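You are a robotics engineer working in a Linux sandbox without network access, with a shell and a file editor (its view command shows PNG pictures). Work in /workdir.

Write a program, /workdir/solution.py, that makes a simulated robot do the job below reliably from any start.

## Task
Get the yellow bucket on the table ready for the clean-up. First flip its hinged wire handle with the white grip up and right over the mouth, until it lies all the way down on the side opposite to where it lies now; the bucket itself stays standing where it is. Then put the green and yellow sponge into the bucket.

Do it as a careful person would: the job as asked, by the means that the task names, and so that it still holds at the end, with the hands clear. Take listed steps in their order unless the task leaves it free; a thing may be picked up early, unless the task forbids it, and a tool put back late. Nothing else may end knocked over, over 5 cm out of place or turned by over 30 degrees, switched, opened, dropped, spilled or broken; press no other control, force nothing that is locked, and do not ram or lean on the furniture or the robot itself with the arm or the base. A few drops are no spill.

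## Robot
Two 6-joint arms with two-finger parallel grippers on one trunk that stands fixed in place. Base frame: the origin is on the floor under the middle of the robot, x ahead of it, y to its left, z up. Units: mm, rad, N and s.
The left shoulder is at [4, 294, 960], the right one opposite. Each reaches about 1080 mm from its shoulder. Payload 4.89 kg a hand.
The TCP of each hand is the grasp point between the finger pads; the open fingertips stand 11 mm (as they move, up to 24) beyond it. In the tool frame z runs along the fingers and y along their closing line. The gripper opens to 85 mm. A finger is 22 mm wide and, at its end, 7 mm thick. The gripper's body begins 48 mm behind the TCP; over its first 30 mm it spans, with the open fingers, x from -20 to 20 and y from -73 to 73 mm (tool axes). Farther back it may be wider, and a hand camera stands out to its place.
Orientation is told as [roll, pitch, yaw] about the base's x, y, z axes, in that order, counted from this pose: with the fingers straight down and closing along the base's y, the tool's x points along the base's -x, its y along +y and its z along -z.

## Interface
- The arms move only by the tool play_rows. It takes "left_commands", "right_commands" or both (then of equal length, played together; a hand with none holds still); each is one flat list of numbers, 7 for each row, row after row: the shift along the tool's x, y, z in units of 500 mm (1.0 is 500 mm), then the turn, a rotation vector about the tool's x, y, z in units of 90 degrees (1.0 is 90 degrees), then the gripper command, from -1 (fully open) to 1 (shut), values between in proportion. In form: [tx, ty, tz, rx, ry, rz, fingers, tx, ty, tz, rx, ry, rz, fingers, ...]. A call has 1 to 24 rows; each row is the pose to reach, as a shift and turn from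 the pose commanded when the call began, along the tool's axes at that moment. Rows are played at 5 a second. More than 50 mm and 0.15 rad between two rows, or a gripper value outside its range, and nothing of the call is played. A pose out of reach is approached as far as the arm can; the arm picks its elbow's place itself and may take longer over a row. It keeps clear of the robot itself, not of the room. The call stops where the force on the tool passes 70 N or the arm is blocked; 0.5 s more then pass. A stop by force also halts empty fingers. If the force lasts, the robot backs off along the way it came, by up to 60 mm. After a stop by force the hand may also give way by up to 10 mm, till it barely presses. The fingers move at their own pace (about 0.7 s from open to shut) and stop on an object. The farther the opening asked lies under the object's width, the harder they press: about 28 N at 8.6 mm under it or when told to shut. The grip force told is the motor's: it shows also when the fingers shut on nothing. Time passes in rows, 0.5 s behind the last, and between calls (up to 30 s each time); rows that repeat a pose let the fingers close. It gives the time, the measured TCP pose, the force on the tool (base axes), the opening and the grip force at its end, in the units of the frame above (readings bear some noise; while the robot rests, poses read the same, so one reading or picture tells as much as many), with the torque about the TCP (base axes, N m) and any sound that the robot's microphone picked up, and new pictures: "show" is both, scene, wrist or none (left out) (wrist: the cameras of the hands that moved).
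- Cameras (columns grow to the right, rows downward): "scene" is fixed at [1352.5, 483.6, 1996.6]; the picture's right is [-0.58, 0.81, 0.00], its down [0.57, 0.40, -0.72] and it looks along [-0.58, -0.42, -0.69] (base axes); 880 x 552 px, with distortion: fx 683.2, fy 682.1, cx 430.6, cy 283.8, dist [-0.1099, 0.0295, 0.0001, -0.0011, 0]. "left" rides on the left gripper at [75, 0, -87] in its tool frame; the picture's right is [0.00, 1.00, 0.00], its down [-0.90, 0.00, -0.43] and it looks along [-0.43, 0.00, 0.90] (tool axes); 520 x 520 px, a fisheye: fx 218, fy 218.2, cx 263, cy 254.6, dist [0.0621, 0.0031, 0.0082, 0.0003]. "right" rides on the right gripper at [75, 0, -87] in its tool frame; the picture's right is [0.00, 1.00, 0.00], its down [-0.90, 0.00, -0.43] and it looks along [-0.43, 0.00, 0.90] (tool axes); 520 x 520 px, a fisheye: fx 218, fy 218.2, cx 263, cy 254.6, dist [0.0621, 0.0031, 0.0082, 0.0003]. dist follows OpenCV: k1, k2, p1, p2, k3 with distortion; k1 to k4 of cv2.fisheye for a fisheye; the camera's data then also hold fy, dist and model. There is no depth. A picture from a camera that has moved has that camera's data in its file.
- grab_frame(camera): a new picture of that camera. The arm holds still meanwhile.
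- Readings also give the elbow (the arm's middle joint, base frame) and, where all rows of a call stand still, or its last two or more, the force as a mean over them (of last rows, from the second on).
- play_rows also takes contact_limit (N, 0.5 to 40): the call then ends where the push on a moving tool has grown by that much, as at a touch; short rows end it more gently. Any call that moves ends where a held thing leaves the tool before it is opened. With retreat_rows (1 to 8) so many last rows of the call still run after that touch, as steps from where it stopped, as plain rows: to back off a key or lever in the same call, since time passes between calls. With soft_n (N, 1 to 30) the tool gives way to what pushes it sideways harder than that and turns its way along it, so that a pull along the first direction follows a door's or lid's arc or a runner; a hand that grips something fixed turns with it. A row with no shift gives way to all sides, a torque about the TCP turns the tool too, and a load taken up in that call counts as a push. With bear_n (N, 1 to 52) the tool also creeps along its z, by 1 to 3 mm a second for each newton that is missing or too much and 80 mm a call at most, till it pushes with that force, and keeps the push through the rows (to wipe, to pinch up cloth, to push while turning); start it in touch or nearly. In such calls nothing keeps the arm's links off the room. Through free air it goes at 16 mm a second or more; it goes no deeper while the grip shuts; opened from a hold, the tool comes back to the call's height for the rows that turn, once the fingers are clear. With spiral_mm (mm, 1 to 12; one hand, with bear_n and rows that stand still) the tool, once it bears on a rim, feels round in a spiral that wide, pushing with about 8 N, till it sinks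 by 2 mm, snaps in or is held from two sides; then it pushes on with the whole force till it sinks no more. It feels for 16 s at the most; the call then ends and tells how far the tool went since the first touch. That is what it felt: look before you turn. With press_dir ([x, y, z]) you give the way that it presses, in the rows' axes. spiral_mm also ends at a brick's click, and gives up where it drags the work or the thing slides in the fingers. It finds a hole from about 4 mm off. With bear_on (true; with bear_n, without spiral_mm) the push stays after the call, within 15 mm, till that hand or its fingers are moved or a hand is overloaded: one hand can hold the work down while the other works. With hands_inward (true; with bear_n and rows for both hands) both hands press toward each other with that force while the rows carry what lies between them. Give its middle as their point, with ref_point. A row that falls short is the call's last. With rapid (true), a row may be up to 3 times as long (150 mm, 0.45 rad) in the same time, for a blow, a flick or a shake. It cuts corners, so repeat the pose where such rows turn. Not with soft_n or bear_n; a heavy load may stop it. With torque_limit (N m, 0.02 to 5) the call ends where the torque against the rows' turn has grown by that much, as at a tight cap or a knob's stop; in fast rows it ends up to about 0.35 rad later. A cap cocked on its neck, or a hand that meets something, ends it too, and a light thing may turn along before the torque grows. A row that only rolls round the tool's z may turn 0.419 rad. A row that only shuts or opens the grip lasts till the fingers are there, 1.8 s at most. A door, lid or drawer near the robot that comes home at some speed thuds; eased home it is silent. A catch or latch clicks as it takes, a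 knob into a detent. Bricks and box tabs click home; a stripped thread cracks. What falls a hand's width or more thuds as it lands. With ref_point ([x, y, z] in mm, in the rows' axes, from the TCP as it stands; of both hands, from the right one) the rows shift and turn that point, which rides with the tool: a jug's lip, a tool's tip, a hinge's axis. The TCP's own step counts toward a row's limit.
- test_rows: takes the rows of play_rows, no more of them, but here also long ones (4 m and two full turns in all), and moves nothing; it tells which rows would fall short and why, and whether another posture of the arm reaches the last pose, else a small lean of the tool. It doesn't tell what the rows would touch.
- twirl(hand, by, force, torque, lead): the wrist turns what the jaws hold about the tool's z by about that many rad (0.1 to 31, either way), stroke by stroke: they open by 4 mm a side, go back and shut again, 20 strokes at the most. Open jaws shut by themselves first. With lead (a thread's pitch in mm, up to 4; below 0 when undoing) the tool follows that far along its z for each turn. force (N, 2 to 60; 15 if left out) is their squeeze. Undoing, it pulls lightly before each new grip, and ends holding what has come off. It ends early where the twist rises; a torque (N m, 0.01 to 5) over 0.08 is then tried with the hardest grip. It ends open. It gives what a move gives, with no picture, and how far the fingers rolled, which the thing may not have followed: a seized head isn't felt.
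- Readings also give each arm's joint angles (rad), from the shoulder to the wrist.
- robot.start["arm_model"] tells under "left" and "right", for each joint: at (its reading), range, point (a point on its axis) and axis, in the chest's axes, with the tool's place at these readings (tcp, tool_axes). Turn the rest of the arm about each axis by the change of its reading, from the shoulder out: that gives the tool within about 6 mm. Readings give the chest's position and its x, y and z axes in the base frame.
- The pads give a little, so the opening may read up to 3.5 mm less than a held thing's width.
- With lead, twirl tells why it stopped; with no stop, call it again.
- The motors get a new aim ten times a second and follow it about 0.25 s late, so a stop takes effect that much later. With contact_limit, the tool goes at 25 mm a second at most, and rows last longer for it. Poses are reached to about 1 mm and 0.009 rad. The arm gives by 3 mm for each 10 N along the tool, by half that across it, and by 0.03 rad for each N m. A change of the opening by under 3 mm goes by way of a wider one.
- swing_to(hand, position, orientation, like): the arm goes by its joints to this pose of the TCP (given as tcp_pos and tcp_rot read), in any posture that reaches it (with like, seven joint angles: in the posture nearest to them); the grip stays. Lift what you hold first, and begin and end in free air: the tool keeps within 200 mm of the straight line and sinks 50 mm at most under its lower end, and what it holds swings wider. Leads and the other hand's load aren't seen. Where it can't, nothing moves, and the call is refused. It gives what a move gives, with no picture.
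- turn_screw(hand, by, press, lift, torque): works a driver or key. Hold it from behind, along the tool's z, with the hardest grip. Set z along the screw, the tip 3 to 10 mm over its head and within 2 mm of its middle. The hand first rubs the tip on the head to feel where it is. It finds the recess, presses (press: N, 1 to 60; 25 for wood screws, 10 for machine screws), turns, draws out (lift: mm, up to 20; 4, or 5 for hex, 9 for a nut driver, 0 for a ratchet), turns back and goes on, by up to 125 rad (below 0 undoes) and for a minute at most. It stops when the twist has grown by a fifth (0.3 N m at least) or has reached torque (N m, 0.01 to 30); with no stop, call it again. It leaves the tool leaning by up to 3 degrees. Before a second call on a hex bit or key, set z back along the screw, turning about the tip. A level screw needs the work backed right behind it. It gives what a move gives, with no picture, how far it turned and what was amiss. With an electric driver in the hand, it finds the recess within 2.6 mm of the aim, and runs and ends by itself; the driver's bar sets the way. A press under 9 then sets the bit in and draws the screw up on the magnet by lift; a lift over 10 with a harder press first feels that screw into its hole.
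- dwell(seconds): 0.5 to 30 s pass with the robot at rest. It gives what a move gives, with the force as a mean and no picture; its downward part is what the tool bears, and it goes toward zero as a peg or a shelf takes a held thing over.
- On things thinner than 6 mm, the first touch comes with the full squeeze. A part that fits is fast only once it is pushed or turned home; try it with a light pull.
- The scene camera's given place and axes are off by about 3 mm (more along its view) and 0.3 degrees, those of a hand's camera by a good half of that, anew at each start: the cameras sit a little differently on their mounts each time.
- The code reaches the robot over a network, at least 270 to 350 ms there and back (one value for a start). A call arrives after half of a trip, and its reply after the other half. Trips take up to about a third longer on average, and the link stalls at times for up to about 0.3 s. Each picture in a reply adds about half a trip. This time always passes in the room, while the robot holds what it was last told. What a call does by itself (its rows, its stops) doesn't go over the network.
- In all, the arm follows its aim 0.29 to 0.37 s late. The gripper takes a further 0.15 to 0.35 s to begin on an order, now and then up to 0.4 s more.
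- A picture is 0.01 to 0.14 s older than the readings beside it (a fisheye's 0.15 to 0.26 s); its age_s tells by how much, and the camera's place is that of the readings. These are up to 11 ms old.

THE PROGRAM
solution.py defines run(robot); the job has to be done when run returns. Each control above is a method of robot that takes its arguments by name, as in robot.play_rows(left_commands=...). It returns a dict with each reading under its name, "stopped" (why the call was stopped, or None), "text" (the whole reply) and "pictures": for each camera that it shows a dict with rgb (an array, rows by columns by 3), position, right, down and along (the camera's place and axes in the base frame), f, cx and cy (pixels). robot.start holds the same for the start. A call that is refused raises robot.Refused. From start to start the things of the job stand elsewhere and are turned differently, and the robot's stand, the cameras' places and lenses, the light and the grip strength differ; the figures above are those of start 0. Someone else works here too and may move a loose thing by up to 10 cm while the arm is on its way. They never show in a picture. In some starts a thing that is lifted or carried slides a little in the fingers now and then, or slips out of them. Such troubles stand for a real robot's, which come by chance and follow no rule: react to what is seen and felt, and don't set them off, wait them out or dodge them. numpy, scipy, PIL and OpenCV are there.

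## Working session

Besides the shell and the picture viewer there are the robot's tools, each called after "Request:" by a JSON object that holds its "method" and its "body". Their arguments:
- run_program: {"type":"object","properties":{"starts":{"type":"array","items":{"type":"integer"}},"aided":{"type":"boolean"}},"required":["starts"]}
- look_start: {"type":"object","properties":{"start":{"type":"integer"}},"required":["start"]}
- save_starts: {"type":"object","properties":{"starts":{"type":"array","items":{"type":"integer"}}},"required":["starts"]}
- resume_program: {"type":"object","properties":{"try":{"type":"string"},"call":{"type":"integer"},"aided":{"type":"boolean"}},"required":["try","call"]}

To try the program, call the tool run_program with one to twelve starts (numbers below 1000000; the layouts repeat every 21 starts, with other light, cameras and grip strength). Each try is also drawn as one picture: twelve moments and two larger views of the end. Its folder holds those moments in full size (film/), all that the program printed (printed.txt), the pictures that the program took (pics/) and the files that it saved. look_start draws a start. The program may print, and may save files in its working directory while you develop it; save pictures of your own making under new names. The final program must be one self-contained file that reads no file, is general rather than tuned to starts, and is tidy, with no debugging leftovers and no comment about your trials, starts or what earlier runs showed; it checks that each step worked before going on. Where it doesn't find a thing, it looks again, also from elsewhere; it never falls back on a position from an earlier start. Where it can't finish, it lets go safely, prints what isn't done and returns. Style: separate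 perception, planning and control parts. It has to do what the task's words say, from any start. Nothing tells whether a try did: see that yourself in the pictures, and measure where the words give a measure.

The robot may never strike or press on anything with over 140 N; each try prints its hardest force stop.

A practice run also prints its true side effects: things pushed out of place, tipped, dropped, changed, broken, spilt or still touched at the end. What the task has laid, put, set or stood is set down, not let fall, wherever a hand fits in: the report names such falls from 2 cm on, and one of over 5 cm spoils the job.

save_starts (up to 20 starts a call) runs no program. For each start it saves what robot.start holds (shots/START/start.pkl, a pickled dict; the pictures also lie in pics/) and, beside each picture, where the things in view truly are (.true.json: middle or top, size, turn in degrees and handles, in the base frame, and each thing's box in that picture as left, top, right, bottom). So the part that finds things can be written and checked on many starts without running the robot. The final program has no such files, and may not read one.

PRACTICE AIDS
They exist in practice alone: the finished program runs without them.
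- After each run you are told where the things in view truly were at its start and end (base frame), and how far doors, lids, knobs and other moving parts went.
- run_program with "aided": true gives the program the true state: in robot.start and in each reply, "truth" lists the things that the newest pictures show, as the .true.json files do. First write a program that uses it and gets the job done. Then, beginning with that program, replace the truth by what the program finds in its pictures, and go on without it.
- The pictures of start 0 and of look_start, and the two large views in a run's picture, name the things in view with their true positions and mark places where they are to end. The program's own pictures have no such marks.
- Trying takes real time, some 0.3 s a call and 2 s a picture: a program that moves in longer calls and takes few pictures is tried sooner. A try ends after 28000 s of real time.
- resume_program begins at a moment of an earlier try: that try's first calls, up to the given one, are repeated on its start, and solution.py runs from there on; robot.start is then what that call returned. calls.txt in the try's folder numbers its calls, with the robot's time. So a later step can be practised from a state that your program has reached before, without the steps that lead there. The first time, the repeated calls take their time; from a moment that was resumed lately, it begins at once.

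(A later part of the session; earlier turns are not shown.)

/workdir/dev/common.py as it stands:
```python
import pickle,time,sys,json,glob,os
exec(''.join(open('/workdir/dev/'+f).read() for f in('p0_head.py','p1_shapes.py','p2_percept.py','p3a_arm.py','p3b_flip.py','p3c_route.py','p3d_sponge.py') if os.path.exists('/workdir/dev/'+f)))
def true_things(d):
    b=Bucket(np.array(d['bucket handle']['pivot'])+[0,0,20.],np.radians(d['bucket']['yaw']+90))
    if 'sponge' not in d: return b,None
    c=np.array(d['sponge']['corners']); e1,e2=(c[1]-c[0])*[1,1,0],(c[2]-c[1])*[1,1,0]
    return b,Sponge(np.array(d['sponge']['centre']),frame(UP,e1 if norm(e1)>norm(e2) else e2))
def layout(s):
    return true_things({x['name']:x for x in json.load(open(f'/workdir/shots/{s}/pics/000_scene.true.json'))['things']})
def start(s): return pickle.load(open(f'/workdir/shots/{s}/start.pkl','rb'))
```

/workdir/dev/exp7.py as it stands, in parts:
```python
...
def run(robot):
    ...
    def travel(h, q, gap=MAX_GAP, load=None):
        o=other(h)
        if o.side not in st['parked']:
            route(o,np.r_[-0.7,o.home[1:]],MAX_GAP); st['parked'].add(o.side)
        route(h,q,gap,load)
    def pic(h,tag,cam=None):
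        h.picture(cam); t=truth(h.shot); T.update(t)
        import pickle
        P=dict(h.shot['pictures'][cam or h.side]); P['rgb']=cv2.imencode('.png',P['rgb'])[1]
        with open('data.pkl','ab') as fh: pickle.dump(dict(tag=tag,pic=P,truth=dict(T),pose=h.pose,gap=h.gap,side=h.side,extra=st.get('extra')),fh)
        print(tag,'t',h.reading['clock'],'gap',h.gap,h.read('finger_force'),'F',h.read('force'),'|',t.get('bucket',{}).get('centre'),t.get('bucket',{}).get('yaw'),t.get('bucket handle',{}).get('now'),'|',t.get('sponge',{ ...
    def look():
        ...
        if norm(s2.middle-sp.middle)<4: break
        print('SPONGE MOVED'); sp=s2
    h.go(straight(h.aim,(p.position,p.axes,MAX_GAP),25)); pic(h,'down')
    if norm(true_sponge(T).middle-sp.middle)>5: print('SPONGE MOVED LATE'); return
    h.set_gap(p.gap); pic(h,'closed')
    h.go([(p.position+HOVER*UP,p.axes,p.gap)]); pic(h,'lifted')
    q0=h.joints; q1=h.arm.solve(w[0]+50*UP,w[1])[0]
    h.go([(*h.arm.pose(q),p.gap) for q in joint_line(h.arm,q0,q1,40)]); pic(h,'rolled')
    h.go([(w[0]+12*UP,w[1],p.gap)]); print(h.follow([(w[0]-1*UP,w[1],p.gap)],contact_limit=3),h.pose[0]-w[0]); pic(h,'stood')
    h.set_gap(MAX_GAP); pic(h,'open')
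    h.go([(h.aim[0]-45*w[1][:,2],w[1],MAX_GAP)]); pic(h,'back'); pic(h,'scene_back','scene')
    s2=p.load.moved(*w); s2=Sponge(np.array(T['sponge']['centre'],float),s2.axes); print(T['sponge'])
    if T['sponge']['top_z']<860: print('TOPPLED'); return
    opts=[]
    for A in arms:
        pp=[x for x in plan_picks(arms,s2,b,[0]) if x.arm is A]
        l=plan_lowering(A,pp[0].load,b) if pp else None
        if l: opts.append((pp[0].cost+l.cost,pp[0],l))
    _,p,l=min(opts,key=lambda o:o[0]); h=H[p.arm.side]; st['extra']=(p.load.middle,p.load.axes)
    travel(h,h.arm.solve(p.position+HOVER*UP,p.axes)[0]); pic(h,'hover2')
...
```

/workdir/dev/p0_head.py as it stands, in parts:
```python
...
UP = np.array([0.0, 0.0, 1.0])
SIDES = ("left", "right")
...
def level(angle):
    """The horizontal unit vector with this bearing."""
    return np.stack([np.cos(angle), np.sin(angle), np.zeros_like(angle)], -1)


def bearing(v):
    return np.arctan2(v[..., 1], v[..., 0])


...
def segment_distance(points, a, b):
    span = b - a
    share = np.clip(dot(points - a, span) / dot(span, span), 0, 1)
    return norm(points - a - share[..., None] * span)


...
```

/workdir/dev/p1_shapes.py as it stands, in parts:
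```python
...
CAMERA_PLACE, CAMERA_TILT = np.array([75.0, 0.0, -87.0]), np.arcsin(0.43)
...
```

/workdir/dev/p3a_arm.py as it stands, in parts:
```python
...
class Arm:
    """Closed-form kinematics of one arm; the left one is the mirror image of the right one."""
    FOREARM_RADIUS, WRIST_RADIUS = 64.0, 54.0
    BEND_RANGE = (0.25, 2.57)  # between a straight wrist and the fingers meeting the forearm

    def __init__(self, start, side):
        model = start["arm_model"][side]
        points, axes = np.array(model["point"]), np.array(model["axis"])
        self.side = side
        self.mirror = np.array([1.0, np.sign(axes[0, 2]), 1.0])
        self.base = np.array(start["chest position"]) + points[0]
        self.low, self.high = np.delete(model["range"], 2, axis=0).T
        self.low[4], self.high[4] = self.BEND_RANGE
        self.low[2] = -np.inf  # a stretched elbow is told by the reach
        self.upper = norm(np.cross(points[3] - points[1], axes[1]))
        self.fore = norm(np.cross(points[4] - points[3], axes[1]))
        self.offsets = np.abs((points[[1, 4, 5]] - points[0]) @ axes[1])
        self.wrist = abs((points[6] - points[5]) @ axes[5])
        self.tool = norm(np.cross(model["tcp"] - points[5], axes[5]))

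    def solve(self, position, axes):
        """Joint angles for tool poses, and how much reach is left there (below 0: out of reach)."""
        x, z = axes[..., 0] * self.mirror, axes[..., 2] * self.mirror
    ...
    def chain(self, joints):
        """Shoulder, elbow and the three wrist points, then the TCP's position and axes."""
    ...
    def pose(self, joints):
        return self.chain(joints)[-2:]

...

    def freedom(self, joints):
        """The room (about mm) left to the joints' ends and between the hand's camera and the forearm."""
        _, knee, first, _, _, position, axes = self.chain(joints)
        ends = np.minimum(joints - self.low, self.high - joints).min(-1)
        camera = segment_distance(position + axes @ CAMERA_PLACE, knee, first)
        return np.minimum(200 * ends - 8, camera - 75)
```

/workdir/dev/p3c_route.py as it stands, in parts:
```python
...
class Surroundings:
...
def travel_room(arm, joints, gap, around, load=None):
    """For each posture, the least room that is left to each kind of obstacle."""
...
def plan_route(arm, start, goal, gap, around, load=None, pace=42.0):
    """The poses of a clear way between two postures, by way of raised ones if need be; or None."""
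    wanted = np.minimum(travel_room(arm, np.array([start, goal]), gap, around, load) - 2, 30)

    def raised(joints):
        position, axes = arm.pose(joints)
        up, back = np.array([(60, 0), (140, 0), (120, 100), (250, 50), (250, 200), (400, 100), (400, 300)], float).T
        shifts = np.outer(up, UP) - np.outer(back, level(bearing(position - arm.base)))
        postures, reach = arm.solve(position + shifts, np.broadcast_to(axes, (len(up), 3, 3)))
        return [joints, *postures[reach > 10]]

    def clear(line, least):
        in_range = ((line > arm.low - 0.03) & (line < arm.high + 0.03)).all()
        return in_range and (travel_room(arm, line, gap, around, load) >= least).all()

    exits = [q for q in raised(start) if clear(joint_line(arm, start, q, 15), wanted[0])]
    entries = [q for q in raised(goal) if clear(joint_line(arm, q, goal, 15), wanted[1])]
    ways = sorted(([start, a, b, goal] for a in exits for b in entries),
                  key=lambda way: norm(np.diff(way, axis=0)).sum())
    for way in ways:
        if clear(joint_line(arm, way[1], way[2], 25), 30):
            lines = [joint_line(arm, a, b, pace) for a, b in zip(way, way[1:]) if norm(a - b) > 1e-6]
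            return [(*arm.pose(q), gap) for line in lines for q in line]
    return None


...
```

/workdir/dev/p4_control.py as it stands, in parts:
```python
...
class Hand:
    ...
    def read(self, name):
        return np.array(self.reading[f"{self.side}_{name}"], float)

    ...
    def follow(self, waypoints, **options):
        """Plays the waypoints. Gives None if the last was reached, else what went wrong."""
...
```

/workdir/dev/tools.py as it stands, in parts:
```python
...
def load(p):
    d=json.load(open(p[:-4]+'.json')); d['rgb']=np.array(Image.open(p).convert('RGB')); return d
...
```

View /tmp/pl.png

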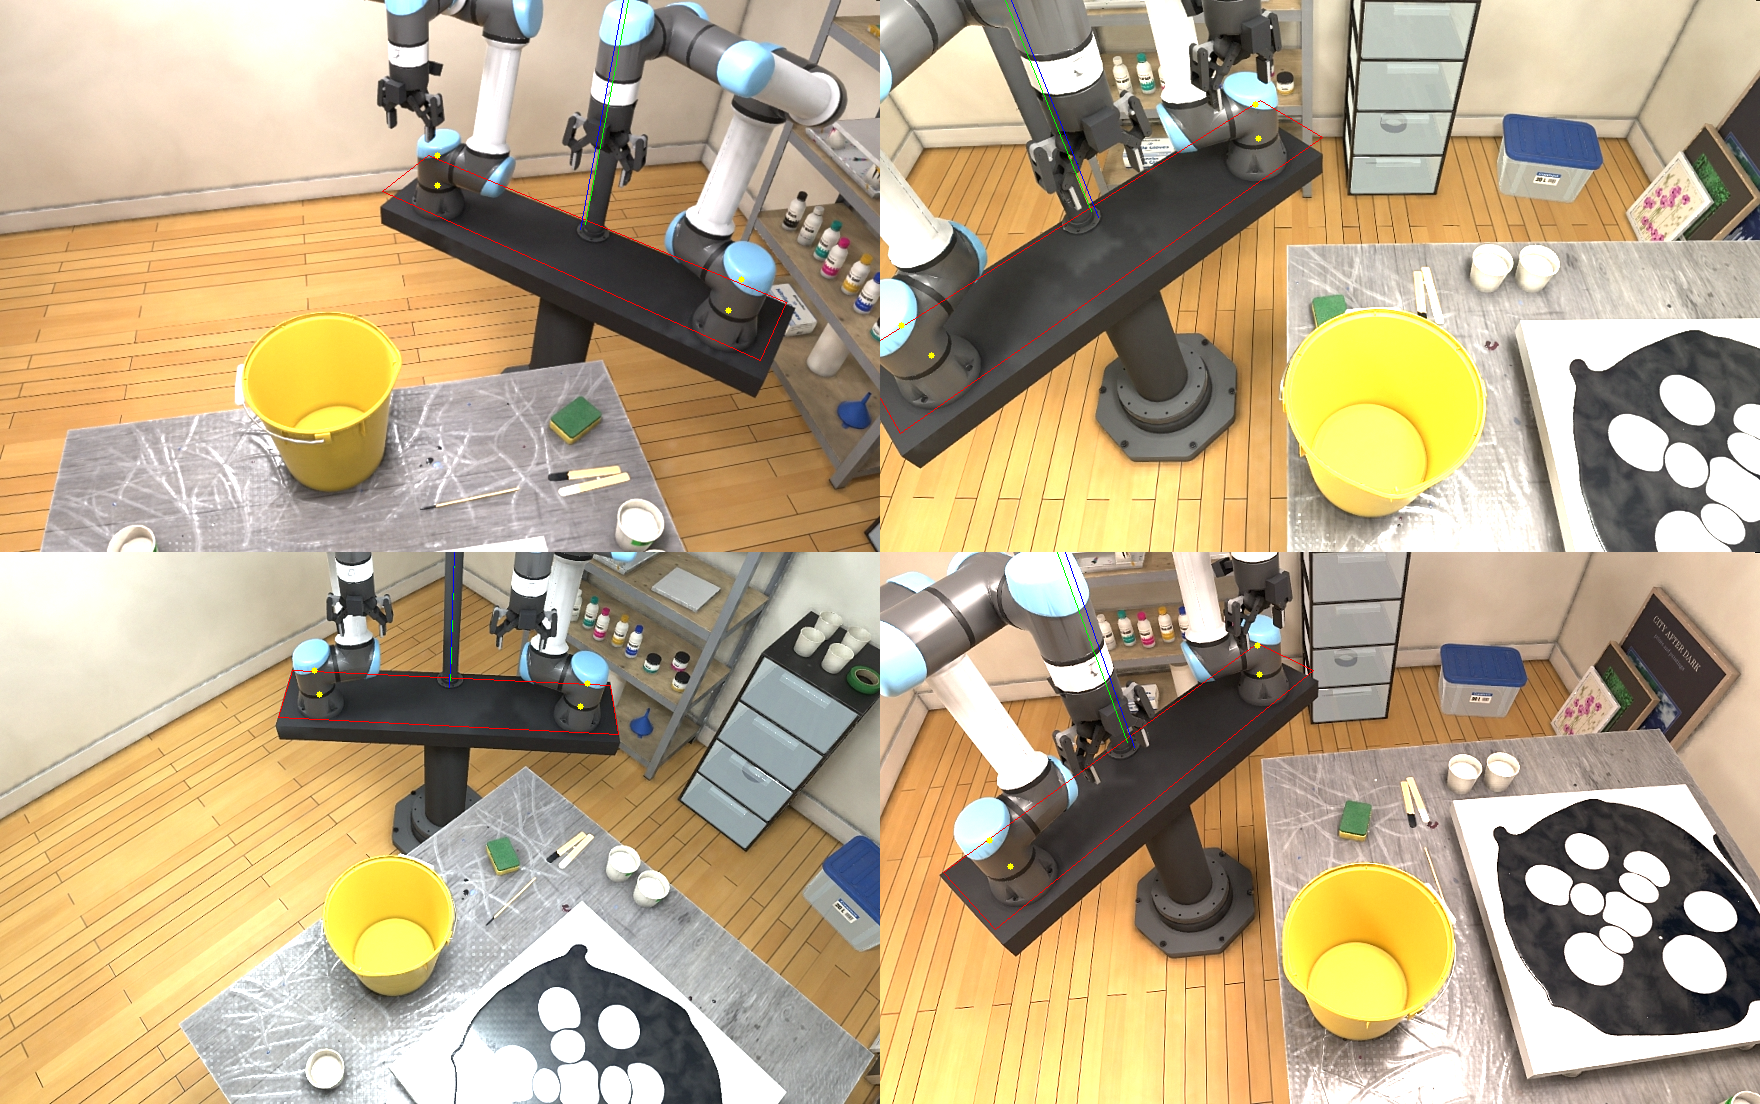

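```bash
cd /workdir; python3 - <<'E'
p='dev/p3a_arm.py'; s=open(p).read()
s=s.replace("""meeting the forearm
""","""meeting the forearm
    PARKED = np.array([-0.35, -0.2, 1.0, 0.8, np.pi / 2, 0.0])
""")
s=s.replace("""axes[5]))

    def solve""","""axes[5]))
        self.parked_twin = np.array([self.base, *self.chain(self.PARKED)[:2]]) * [1, -1, 1]

    def solve""")
old=s[s.index("    def freedom"):]
new='''    def freedom(self, joints):
        """The room (about mm) left to the joints' ends, from the hand's camera to the forearm,
        and from the wrist to the shoulder and upper arm of the other arm when that is parked."""
        _, knee, first, second, third, position, axes = self.chain(joints)
        ends = np.minimum(joints - self.low, self.high - joints).min(-1)
        camera = segment_distance(position + axes @ CAMERA_PLACE, knee, first)
        twin = np.min([segment_distance(point, a, b) for point in (first, second, third)
                       for a, b in zip(self.parked_twin, self.parked_twin[1:])], 0)
        return np.min([200 * ends - 8, camera - 75, twin - 165], 0)


'''
s=s.replace(old,new); open(p,'w').write(s)
p='dev/p3c_route.py'; s=open(p).read()
s=s.replace("""    wanted = np.minimum(travel_room(arm, np.array([start, goal]), gap, around, load) - 2, 30)
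""","""    room = travel_room(arm, np.array([start, goal]), gap, around, load)
    wanted = np.minimum(np.minimum(0.7 * room, room - 3), 30)
""")
old=s[s.index("    def raised(joints):"):s.index("    def clear(line, least):")]
new='''    def raised(joints):
        position, axes = arm.pose(joints)
        inward, aside = level(bearing(arm.base - position)), level(bearing(position - around.bucket.top))
        shifts = np.array([up * UP + back * inward + away * aside for away in (0, 70) for up, back in (
            (60, 0), (140, 0), (120, 100), (250, 50), (250, 200), (400, 100), (400, 300))])
        postures, reach = arm.solve(position + shifts, np.broadcast_to(axes, (len(shifts), 3, 3)))
        return [joints, *postures[reach > 10]]

'''
s=s.replace(old,new); open(p,'w').write(s)
p='dev/exp7.py'; s=open(p).read()
s=s.replace("np.r_[-0.7,o.home[1:]]","Arm.PARKED"); open(p,'w').write(s)
E
cat >> dev/common.py <<'E'
np.set_printoptions(precision=1,suppress=True,linewidth=190)
def records(f):
    out=[]
    with open(f,'rb') as fh:
        while True:
            try: r=pickle.load(fh)
            except EOFError: return out
            r['pic']['rgb']=cv2.imdecode(r['pic']['rgb'],1); out.append(r)
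def sheet(path,ims,cols,w=None):
    if w: ims=[cv2.resize(i,(w,i.shape[0]*w//i.shape[1]),interpolation=cv2.INTER_AREA) for i in ims]
    H=max(i.shape[0] for i in ims); W=max(i.shape[1] for i in ims); S=np.zeros((H*(-(-len(ims)//cols)),W*cols,3),np.uint8)
    for k,i in enumerate(ims): S[H*(k//cols):H*(k//cols)+i.shape[0],W*(k%cols):W*(k%cols)+i.shape[1]]=i if i.ndim==3 else i[...,None]
    cv2.imwrite(path,S[...,::-1])
def label(im,t):
    im=im.copy(); cv2.putText(im,t,(4,18),0,0.6,(255,0,255),2); return im
E
cat > /tmp/v.py <<'E'
exec(open('/workdir/dev/common.py').read())
R=[r for r in records('/workdir/data/a22.pkl') if not r['tag'].startswith('scene')]
sheet('/tmp/v.png',[label(r['pic']['rgb'],r['tag']) for r in R],6,330)
st=start(6)
for k in SIDES:
    A=Arm(st,k); print(A.pose(A.PARKED)[0],A.parked_twin,A.freedom(A.PARKED))
E
python3 /tmp/v.py; python3 dev/t_sp.py; cat dev/p0_head.py dev/p1_shapes.py dev/p3a_arm.py dev/p3b_flip.py dev/p3c_route.py dev/p3d_sponge.py dev/p4_control.py dev/exp7.py > solution.py
```

```text
[ 384.8  395.9 1407.6] [[  60.1 -420.1  960. ]
 [ 107.4 -290.5  960. ]
 [ -16.8 -384.5 1376.5]] 105.72030423525771
[ 384.8 -395.8 1407.6] [[  60.1  419.9  960. ]
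 [ 107.4  290.3  960. ]
 [ -16.8  384.4 1376.6]] 105.80336285623608
0 2s 11 r lean 35 c 2.3 | l h  0 z 884 pitch 12 roll -161 link  8 c 0.9+6.4 | r h  0 z 882 pitch  6 roll  159 link 32 c 0.9+0.4
1 2s 9 l lean 45 c 2.0 | l h 28 z 913 pitch 24 roll -161 link 12 c 0.9+17.3 | r h  0 z 879 pitch  0 roll  119 link 22 c 0.9+0.8
2 2s 6 l lean 45 c 2.8 | l h 11 z 896 pitch 18 roll -161 link  9 c 0.9+11.2 | r h  0 z 879 pitch  0 roll  118 link 23 c 0.9+0.5
3 3s 6 r lean 45 c 2.0 | l h  0 z 882 pitch  6 roll -161 link 15 c 0.9+3.8 | r h  0 z 879 pitch  0 roll  160 link 22 c 0.9+0.6
4 1s 9 l lean 35 c 2.5 | l h  0 z 879 pitch  0 roll -161 link 22 c 0.9+2.1
5 3s 10 l lean 45 c 2.5 | l h  0 z 882 pitch  6 roll -161 link 15 c 0.9+3.4 | r h  0 z 882 pitch  6 roll  159 link 29 c 0.9+0.5
6 2s 6 r lean 35 c 2.4 | l h  0 z 882 pitch  6 roll  159 link 32 c 0.9+0.4 | r h  0 z 882 pitch  6 roll  159 link 32 c 0.9+0.4
7 3s 12 r lean 45 c 2.5 | l h 165 z 1040 pitch 42 roll    0 link 142 c 0.9+48.0 | r h  0 z 882 pitch  6 roll  159 link 31 c 0.9+0.4
8 3s 12 r lean 45 c 2.4 | l h 28 z 911 pitch 30 roll  161 link  8 c 0.9+20.2 | r h  0 z 882 pitch  6 roll  159 link 31 c 0.9+0.4
9 3s 12 l lean 45 c 2.5 | l h 130 z 1012 pitch 30 roll    0 link 124 c 0.9+36.0 | r h  0 z 882 pitch  6 roll -161 link 15 c 0.9+2.1
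10 3s 12 r lean 45 c 2.4 | l h 11 z 896 pitch 18 roll -161 link  9 c 0.9+12.6 | r h  0 z 879 pitch  0 roll  160 link 22 c 0.9+0.6
11 2s 9 l lean 45 c 2.0 | l h 165 z 1036 pitch 48 roll    0 link 128 c 0.9+48.3 | r h  0 z 884 pitch 12 roll -161 link  8 c 2.2+7.8
12 2s 6 r lean 45 c 2.2 | l h  0 z 882 pitch  6 roll  159 link 32 c 0.9+0.4 | r h  0 z 882 pitch  6 roll  159 link 32 c 0.9+0.4
13 2s 9 l lean 35 c 2.2 | l h  0 z 884 pitch 12 roll -161 link  9 c 0.9+6.9 | r h  0 z 882 pitch  6 roll  159 link 32 c 1.0+0.4
14 3s 12 r lean 45 c 2.3 | l h 165 z 1040 pitch 42 roll    0 link 144 c 0.9+47.4 | r h  0 z 879 pitch  0 roll  119 link 22 c 0.9+1.1
15 3s 12 l lean 45 c 2.1 | r h  5 z 889 pitch 12 roll -161 link 14 c 0.9+10.6
16 2s 4 r lean 35 c 2.2 | l h 28 z 911 pitch 24 roll -120 link 16 c 0.9+19.5 | r h  0 z 879 pitch  0 roll  119 link 22 c 0.9+1.3
17 1s 3 l lean 45 c 3.2 | l h  0 z 879 pitch  0 roll  160 link 22 c 0.9+0.6
18 2s 6 l lean 45 c 2.2 | l h  0 z 884 pitch 12 roll -161 link  9 c 0.9+7.1 | r h  0 z 882 pitch  6 roll -161 link 15 c 0.9+3.0
19 2s 9 l lean 45 c 2.3 | l h  0 z 879 pitch  0 roll  119 link 22 c 0.9+0.8 | r h  0 z 882 pitch  6 roll  159 link 31 c 0.9+0.5
20 2s 9 l lean 35 c 2.2 | l h 11 z 896 pitch 18 roll -161 link  9 c 0.9+12.9 | r h  0 z 879 pitch  0 roll  119 link 22 c 0.9+1.4
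```

View /tmp/v.png

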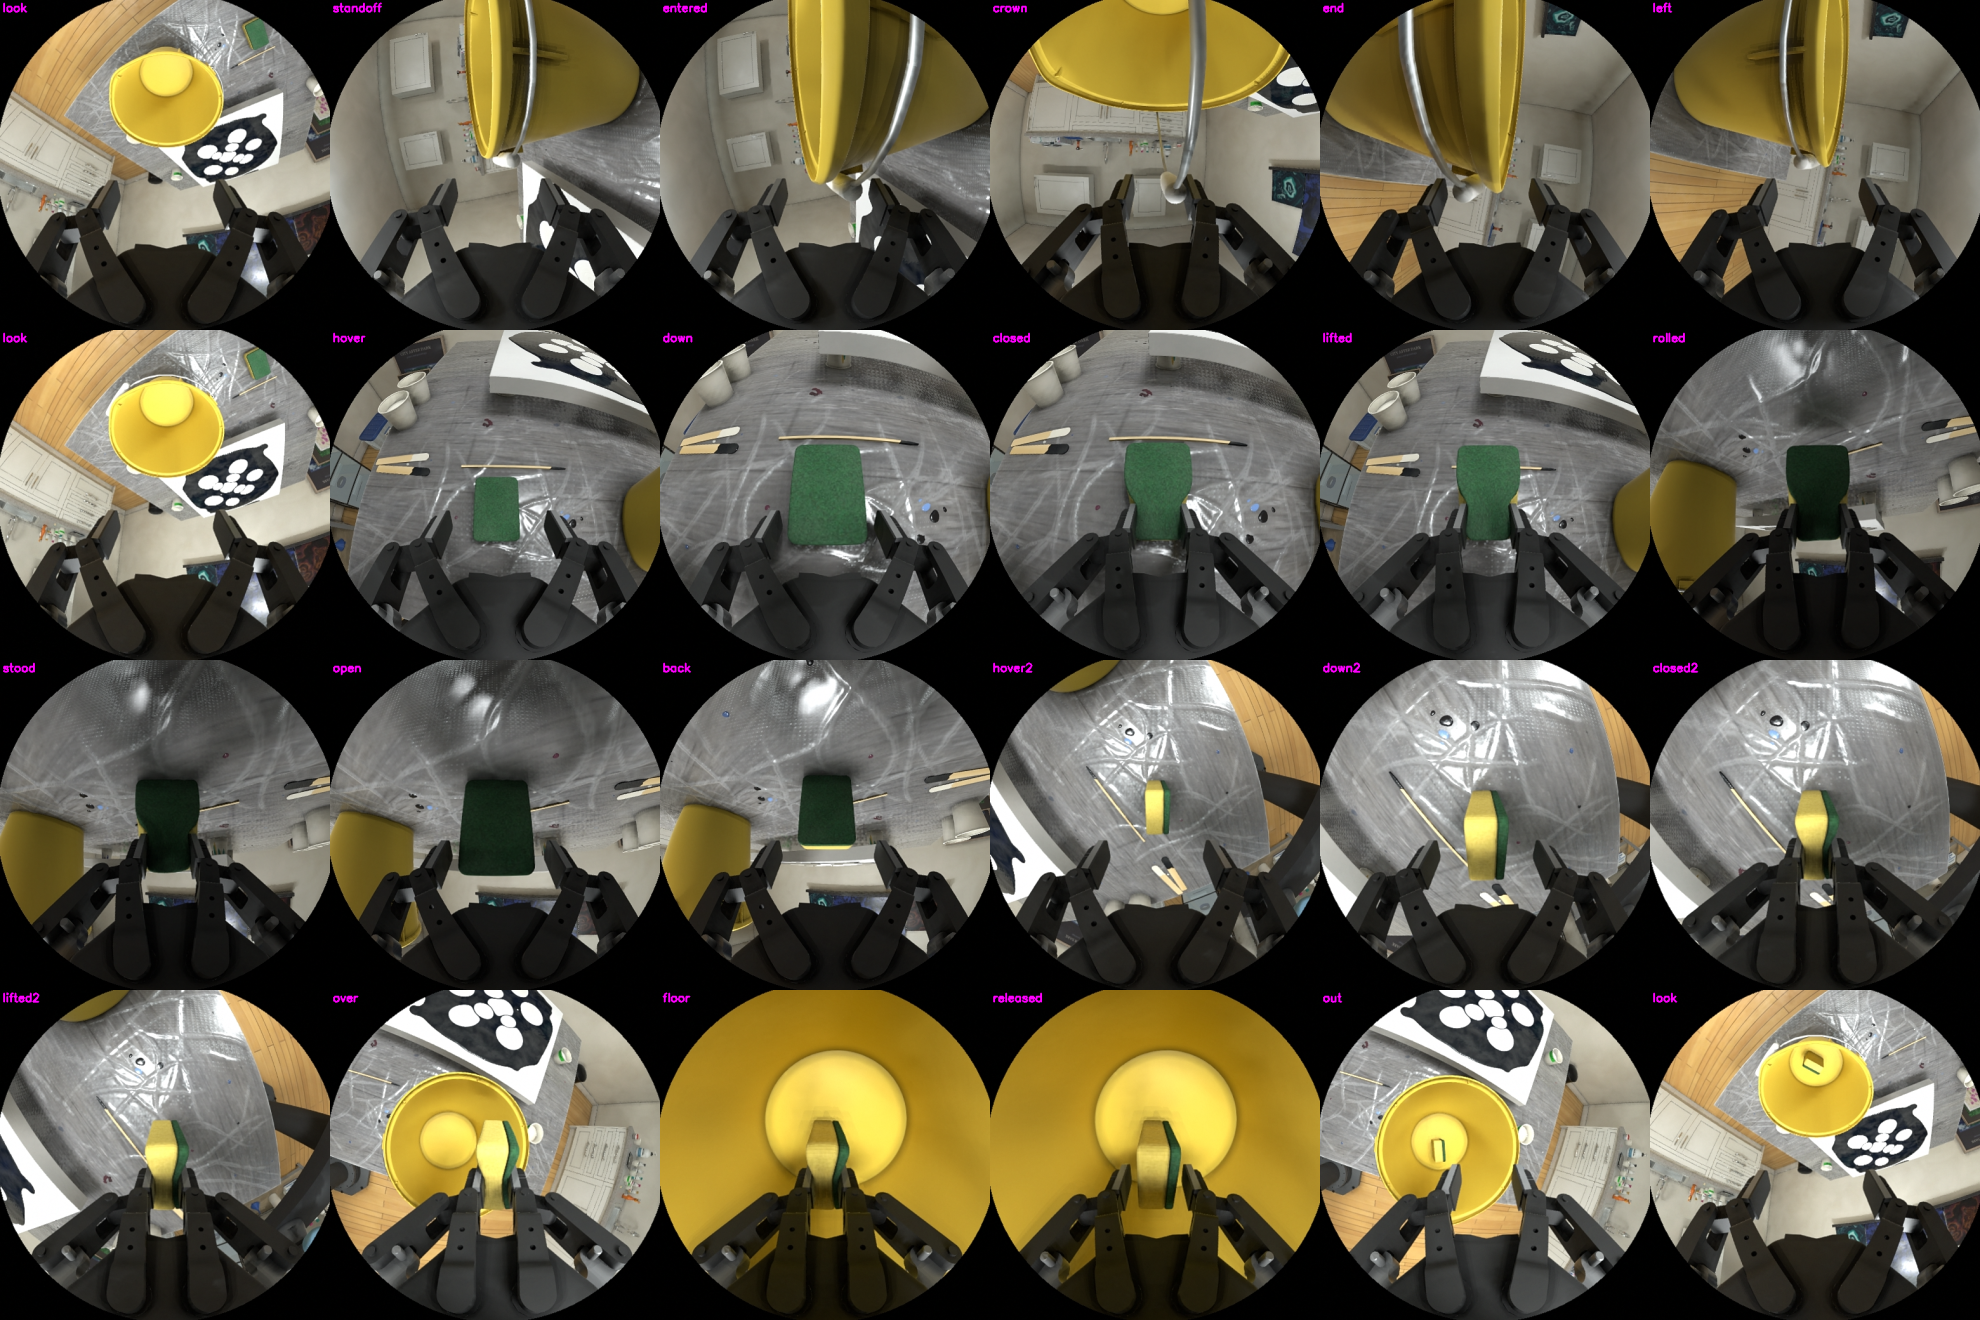

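```bash
cd /workdir; python3 - <<'E'
p='dev/exp7.py'; s=open(p).read()
s=s.replace("        print(tag,'t'","        if tag in ('crown','end','floor'): print(tag,'t'").replace("; print(T['sponge'])","")
s=s.replace("print(h.follow([(w[0]-1*UP,w[1],p.gap)],contact_limit=3),h.pose[0]-w[0])","h.follow([(w[0]-1*UP,w[1],p.gap)],contact_limit=3)")
open(p,'w').write(s)
E
cat dev/p0_head.py dev/p1_shapes.py dev/p3a_arm.py dev/p3b_flip.py dev/p3c_route.py dev/p3d_sponge.py dev/p4_control.py dev/exp7.py > solution.py
```

```text
(no output)
```

Request:
{"method": "run_program", "body": {"starts": [29,30,31,32,33,34,35,37,38,39,40,41], "aided": true}}

```text
start 29: the program ran to its end; ended at 111 s after 57 calls; force stops 0; side effects: none; picture: runs/016_start29/film.png
truly, at the start (base frame, mm): bucket handle middle [898.0, -67.0, 1018.0], turned to 93.0 degrees (shut 93.0, open -93.0); sponge middle [471.0, 190.0, 796.0]; bucket middle [860.0, -194.0, 912.0], turned 163.0 degrees
truly, at the end (base frame, mm): bucket handle middle [820.0, -327.0, 1018.0], turned to -93.0 degrees (shut 93.0, open -93.0); sponge middle [828.0, -209.0, 831.0]; bucket middle [863.0, -202.0, 912.0], turned 161.0 degrees
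truly, parts that move: bucket handle turns from 93 (shut) to -93 (open) degrees: 93 at the start, -93 to 93 on the way, -93 at the end
crown t 24.5 gap 46.3 0.1 F [-0.7  0.5 -0.3] | [863.0, -202.0, 912.0] 161.0 9.6 | [471.0, 190.0, 796.0] 812.0
end t 31.2 gap 76.7 0.2 F [-0.2  1.1 -0.6] | [863.0, -202.0, 912.0] 161.0 -93.0 | [471.0, 190.0, 796.0] 812.0
0 None [-0.2  0.6 -0.1]
floor t 96.0 gap 20.0 6.9 F [-1.  -0.6  0.1] | [863.0, -202.0, 912.0] 161.0 -93.0 | [833.0, -209.0, 833.0] 883.0

start 30: the program ran to its end; ended at 146 s after 64 calls; force stops 0; side effects: none; picture: runs/016_start30/film.png
truly, at the start (base frame, mm): bucket handle middle [1031.0, -46.0, 1018.0], turned to 93.0 degrees (shut 93.0, open -93.0); sponge middle [578.0, 87.0, 796.0]; bucket middle [931.0, -134.0, 912.0], turned 131.0 degrees
truly, at the end (base frame, mm): bucket handle middle [828.0, -224.0, 1018.0], turned to -93.0 degrees (shut 93.0, open -93.0); sponge middle [922.0, -148.0, 831.0]; bucket middle [932.0, -141.0, 912.0], turned 128.0 degrees
truly, parts that move: bucket handle turns from 93 (shut) to -93 (open) degrees: 93 at the start, -93 to 93 on the way, -93 at the end
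crown t 34.4 gap 46.1 0.1 F [ 0.7 -0.2  0. ] | [932.0, -141.0, 912.0] 129.0 8.8 | [578.0, 87.0, 796.0] 812.0
end t 41.2 gap 76.7 0.0 F [-0.2 -0.1 -0.4] | [932.0, -141.0, 912.0] 128.0 -93.0 | [578.0, 87.0, 796.0] 812.0
0 None [0.1 0.5 2.2]
floor t 130.5 gap 20.7 6.3 F [-0.5 -0.7 -0.4] | [932.0, -141.0, 912.0] 128.0 -93.0 | [917.0, -148.0, 835.0] 884.0

start 31: the program ran to its end; ended at 125 s after 60 calls; force stops 0; side effects: none; picture: runs/016_start31/film.png
truly, at the start (base frame, mm): bucket handle middle [999.0, -33.0, 1018.0], turned to 93.0 degrees (shut 93.0, open -93.0); sponge middle [590.0, 24.0, 796.0]; bucket middle [893.0, -113.0, 912.0], turned 127.0 degrees
truly, at the end (base frame, mm): bucket handle middle [787.0, -193.0, 1018.0], turned to -93.0 degrees (shut 93.0, open -93.0); sponge middle [870.0, -119.0, 831.0]; bucket middle [893.0, -114.0, 912.0], turned 127.0 degrees
truly, parts that move: bucket handle turns from 93 (shut) to -93 (open) degrees: 93 at the start, -93 to 93 on the way, -93 at the end
crown t 32.0 gap 46.3 0.1 F [0.8 0.4 0.6] | [893.0, -115.0, 912.0] 127.0 7.3 | [590.0, 24.0, 796.0] 812.0
end t 38.7 gap 76.5 0.1 F [ 1.2 -0.4  0. ] | [893.0, -114.0, 912.0] 127.0 -93.0 | [590.0, 24.0, 796.0] 812.0
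0 None [-0.9 -0.6  0.7]
floor t 109.5 gap 20.4 6.7 F [ 0.2 -0.1  0.7] | [893.0, -114.0, 912.0] 127.0 -93.0 | [869.0, -119.0, 830.0] 878.0

start 32: the program ran to its end; ended at 126 s after 59 calls; force stops 0; side effects: none; picture: runs/016_start32/film.png
truly, at the start (base frame, mm): bucket handle middle [1012.0, -288.0, 1018.0], turned to 93.0 degrees (shut 93.0, open -93.0); sponge middle [653.0, 227.0, 796.0]; bucket middle [991.0, -157.0, 912.0], turned 9.0 degrees
truly, at the end (base frame, mm): bucket handle middle [970.0, -25.0, 1018.0], turned to -93.0 degrees (shut 93.0, open -93.0); sponge middle [990.0, -167.0, 831.0]; bucket middle [992.0, -155.0, 912.0], turned 10.0 degrees
truly, parts that move: bucket handle turns from 93 (shut) to -93 (open) degrees: 93 at the start, -93 to 93 on the way, -93 at the end
crown t 25.9 gap 46.5 0.0 F [-0.1 -0.6 -0.4] | [992.0, -156.0, 912.0] 9.0 7.4 | [653.0, 227.0, 796.0] 812.0
end t 32.7 gap 76.5 0.2 F [-0.8 -0.3  0.2] | [992.0, -155.0, 912.0] 10.0 -93.0 | [653.0, 227.0, 796.0] 812.0
0 None [ 0.4 -0.1  1.7]
floor t 110.8 gap 20.8 6.6 F [-0.3  0.  -0.2] | [992.0, -155.0, 912.0] 10.0 -93.0 | [981.0, -170.0, 839.0] 891.0

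start 33: the program ran to its end; ended at 133 s after 63 calls; force stops 0; side effects: none; picture: runs/016_start33/film.png
truly, at the start (base frame, mm): bucket handle middle [657.0, 130.0, 1018.0], turned to 93.0 degrees (shut 93.0, open -93.0); sponge middle [515.0, 200.0, 796.0]; bucket middle [752.0, 37.0, 912.0], turned -134.0 degrees
truly, at the end (base frame, mm): bucket handle middle [848.0, -57.0, 1018.0], turned to -93.0 degrees (shut 93.0, open -93.0); sponge middle [723.0, 60.0, 831.0]; bucket middle [754.0, 37.0, 912.0], turned -135.0 degrees
truly, parts that move: bucket handle turns from 93 (shut) to -93 (open) degrees: 93 at the start, -93 to 93 on the way, -93 at the end
crown t 30.0 gap 46.7 0.6 F [-0.7  1.   0.4] | [754.0, 37.0, 912.0] -135.0 7.6 | [515.0, 200.0, 796.0] 812.0
end t 36.8 gap 76.7 0.1 F [-0.5 -0.1 -0.1] | [754.0, 37.0, 912.0] -135.0 -93.0 | [515.0, 200.0, 796.0] 812.0
0 None [-0.6  0.2  0.2]
floor t 117.4 gap 20.4 6.5 F [ 0.3  0.5 -0.4] | [754.0, 37.0, 912.0] -135.0 -93.0 | [728.0, 59.0, 834.0] 883.0

start 34: the program ran to its end; ended at 130 s after 62 calls; force stops 0; side effects: none; picture: runs/016_start34/film.png
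truly, at the start (base frame, mm): bucket handle middle [831.0, -3.0, 1018.0], turned to 93.0 degrees (shut 93.0, open -93.0); sponge middle [629.0, 213.0, 796.0]; bucket middle [845.0, -135.0, 912.0], turned -174.0 degrees
truly, at the end (base frame, mm): bucket handle middle [859.0, -268.0, 1018.0], turned to -93.0 degrees (shut 93.0, open -93.0); sponge middle [815.0, -153.0, 831.0]; bucket middle [847.0, -136.0, 912.0], turned -175.0 degrees
truly, parts that move: bucket handle turns from 93 (shut) to -93 (open) degrees: 93 at the start, -93 to 93 on the way, -93 at the end
crown t 23.9 gap 46.2 0.2 F [ 0.2 -0.8  0.1] | [848.0, -136.0, 912.0] -175.0 7.5 | [629.0, 213.0, 796.0] 812.0
end t 30.7 gap 76.3 0.0 F [0.  0.5 0.4] | [847.0, -136.0, 912.0] -175.0 -93.0 | [629.0, 213.0, 796.0] 812.0
0 None [-0.3 -0.3  0.2]
floor t 115.1 gap 20.3 6.9 F [ 0.   0.2 -0.5] | [847.0, -136.0, 912.0] -175.0 -93.0 | [819.0, -152.0, 835.0] 885.0

start 35: the program ran to its end; ended at 107 s after 55 calls; force stops 0; side effects: none; picture: runs/016_start35/film.png
truly, at the start (base frame, mm): bucket handle middle [845.0, -315.0, 1018.0], turned to 93.0 degrees (shut 93.0, open -93.0); sponge middle [552.0, 173.0, 796.0]; bucket middle [938.0, -221.0, 912.0], turned -45.0 degrees
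truly, at the end (base frame, mm): bucket handle middle [1034.0, -129.0, 1018.0], turned to -93.0 degrees (shut 93.0, open -93.0); sponge middle [914.0, -237.0, 831.0]; bucket middle [940.0, -222.0, 912.0], turned -45.0 degrees
truly, parts that move: bucket handle turns from 93 (shut) to -93 (open) degrees: 93 at the start, -93 to 93 on the way, -93 at the end
crown t 25.9 gap 46.7 0.6 F [-0.1 -0.4 -0.7] | [940.0, -221.0, 912.0] -44.0 19.6 | [552.0, 173.0, 796.0] 812.0
end t 32.0 gap 71.2 0.7 F [ 0.7  0.1 -0.6] | [941.0, -222.0, 912.0] -45.0 -75.3 | [552.0, 173.0, 796.0] 812.0
0 None [-1.4 -1.   0.5]
floor t 94.0 gap 20.9 6.6 F [ 0.6  0.4 -0.2] | [940.0, -222.0, 912.0] -45.0 -93.0 | [914.0, -236.0, 831.0] 879.0

start 37: the program ran to its end; ended at 131 s after 61 calls; force stops 0; side effects: none; picture: runs/016_start37/film.png
truly, at the start (base frame, mm): bucket handle middle [836.0, -224.0, 1018.0], turned to 93.0 degrees (shut 93.0, open -93.0); sponge middle [716.0, 105.0, 796.0]; bucket middle [910.0, -114.0, 912.0], turned -34.0 degrees
truly, at the end (base frame, mm): bucket handle middle [984.0, -2.0, 1018.0], turned to -93.0 degrees (shut 93.0, open -93.0); sponge middle [894.0, -129.0, 831.0]; bucket middle [912.0, -114.0, 912.0], turned -33.0 degrees
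truly, parts that move: bucket handle turns from 93 (shut) to -93 (open) degrees: 93 at the start, -93 to 93 on the way, -93 at the end
crown t 31.0 gap 45.6 0.6 F [1.5 0.5 0.1] | [912.0, -114.0, 912.0] -33.0 7.4 | [716.0, 105.0, 796.0] 812.0
end t 37.8 gap 76.0 0.1 F [-0.2 -0.3 -0.3] | [912.0, -114.0, 912.0] -33.0 -93.0 | [716.0, 105.0, 796.0] 812.0
0 None [0.8 0.8 1.4]
floor t 117.2 gap 20.2 6.3 F [0.4 0.1 0.5] | [912.0, -114.0, 912.0] -33.0 -93.0 | [892.0, -129.0, 831.0] 879.0

start 38: the program ran to its end; ended at 106 s after 57 calls; force stops 0; side effects: none; picture: runs/016_start38/film.png
truly, at the start (base frame, mm): bucket handle middle [762.0, -71.0, 1018.0], turned to 93.0 degrees (shut 93.0, open -93.0); sponge middle [426.0, 433.0, 796.0]; bucket middle [850.0, 28.0, 912.0], turned -42.0 degrees
truly, at the end (base frame, mm): bucket handle middle [938.0, 128.0, 1018.0], turned to -93.0 degrees (shut 93.0, open -93.0); sponge middle [831.0, 34.0, 831.0]; bucket middle [851.0, 28.0, 912.0], turned -41.0 degrees
truly, parts that move: bucket handle turns from 93 (shut) to -93 (open) degrees: 93 at the start, -93 to 93 on the way, -93 at the end
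crown t 24.3 gap 46.8 0.1 F [0.3 0.  0.3] | [851.0, 28.0, 912.0] -41.0 7.5 | [426.0, 433.0, 796.0] 812.0
end t 30.9 gap 76.1 0.0 F [-0.2  0.2  0.3] | [851.0, 28.0, 912.0] -41.0 -93.0 | [426.0, 433.0, 796.0] 812.0
0 None [ 2.7 -0.8 -0. ]
floor t 91.3 gap 21.0 6.3 F [0.8 0.2 1.3] | [851.0, 28.0, 912.0] -41.0 -93.0 | [831.0, 33.0, 830.0] 878.0

start 39: the program ran to its end; ended at 124 s after 60 calls; force stops 0; side effects: none; picture: runs/016_start39/film.png
truly, at the start (base frame, mm): bucket handle middle [1009.0, -120.0, 1018.0], turned to 93.0 degrees (shut 93.0, open -93.0); sponge middle [660.0, 111.0, 796.0]; bucket middle [909.0, -33.0, 912.0], turned 49.0 degrees
truly, at the end (base frame, mm): bucket handle middle [807.0, 56.0, 1018.0], turned to -93.0 degrees (shut 93.0, open -93.0); sponge middle [895.0, -47.0, 831.0]; bucket middle [908.0, -30.0, 912.0], turned 50.0 degrees
truly, parts that move: bucket handle turns from 93 (shut) to -93 (open) degrees: 93 at the start, -93 to 93 on the way, -93 at the end
crown t 22.0 gap 45.9 0.0 F [0.2 0.8 0.4] | [908.0, -30.0, 912.0] 50.0 7.8 | [660.0, 111.0, 796.0] 812.0
end t 28.7 gap 76.1 0.0 F [0.3 0.3 0.2] | [908.0, -30.0, 912.0] 50.0 -93.0 | [660.0, 111.0, 796.0] 812.0
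0 None [-3.4  1.2 -2.8]
floor t 109.4 gap 19.7 8.0 F [ 0.4 -0.6 -0.3] | [908.0, -30.0, 912.0] 50.0 -93.0 | [891.0, -48.0, 834.0] 884.0

start 40: the program ran to its end; ended at 136 s after 62 calls; force stops 0; side effects: none; picture: runs/016_start40/film.png
truly, at the start (base frame, mm): bucket handle middle [710.0, 25.0, 1018.0], turned to 93.0 degrees (shut 93.0, open -93.0); sponge middle [342.0, 241.0, 796.0]; bucket middle [829.0, -33.0, 912.0], turned -116.0 degrees
truly, at the end (base frame, mm): bucket handle middle [951.0, -91.0, 1018.0], turned to -93.0 degrees (shut 93.0, open -93.0); sponge middle [802.0, -58.0, 831.0]; bucket middle [832.0, -32.0, 912.0], turned -116.0 degrees
truly, parts that move: bucket handle turns from 93 (shut) to -93 (open) degrees: 93 at the start, -93 to 93 on the way, -93 at the end
crown t 25.7 gap 45.8 0.2 F [-0.2 -1.3  0.2] | [832.0, -32.0, 912.0] -117.0 6.8 | [342.0, 241.0, 796.0] 812.0
end t 32.5 gap 76.1 0.0 F [-0.3  0.4 -0.7] | [832.0, -32.0, 912.0] -116.0 -93.0 | [342.0, 241.0, 796.0] 812.0
0 None [ 2.  -0.3  1.1]
floor t 120.2 gap 19.6 6.7 F [ 0.2 -0.7  0.2] | [832.0, -32.0, 912.0] -116.0 -93.0 | [806.0, -55.0, 834.0] 884.0

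start 41: the program ran to its end; ended at 131 s after 62 calls; force stops 0; side effects: none; picture: runs/016_start41/film.png
truly, at the start (base frame, mm): bucket handle middle [780.0, -52.0, 1018.0], turned to 93.0 degrees (shut 93.0, open -93.0); sponge middle [605.0, 175.0, 796.0]; bucket middle [905.0, -96.0, 912.0], turned -109.0 degrees
truly, at the end (base frame, mm): bucket handle middle [1032.0, -139.0, 1018.0], turned to -93.0 degrees (shut 93.0, open -93.0); sponge middle [893.0, -112.0, 831.0]; bucket middle [907.0, -94.0, 912.0], turned -110.0 degrees
truly, parts that move: bucket handle turns from 93 (shut) to -93 (open) degrees: 93 at the start, -93 to 93 on the way, -93 at the end
crown t 26.4 gap 46.5 0.0 F [ 0.2 -0.3  0.9] | [907.0, -95.0, 912.0] -110.0 6.8 | [605.0, 175.0, 796.0] 812.0
end t 34.8 gap 77.0 0.0 F [ 0.3  0.2 -0.7] | [907.0, -94.0, 912.0] -110.0 -93.0 | [605.0, 175.0, 796.0] 812.0
0 None [ 0.9  0.2 -0. ]
floor t 118.0 gap 20.6 6.4 F [ 0.1 -0.1  2.2] | [907.0, -94.0, 912.0] -110.0 -93.0 | [888.0, -112.0, 830.0] 877.0
```

```bash
cd /workdir; for s in 29 30 31 32 33 34 35 37 38 39 40 41; do cp runs/016_start$s/data.pkl data/a$s.pkl; done
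cat > /tmp/v.py <<'E'
exec(open('/workdir/dev/common.py').read())
ims=[];ims2=[]
for f in sorted(glob.glob('/workdir/data/a*.pkl')):
    R=records(f); n=f[-6:-4]
    ims+= [label(r['pic']['rgb'],n+r['tag']) for r in R if r['tag']=='look'][:1]+[label(r['pic']['rgb'],n+r['tag']) for r in R if r['tag'] in('standoff','left')]
sheet('/tmp/v.png',ims[:54],9,220)
E
python3 /tmp/v.py
```

```text
(no output)
```

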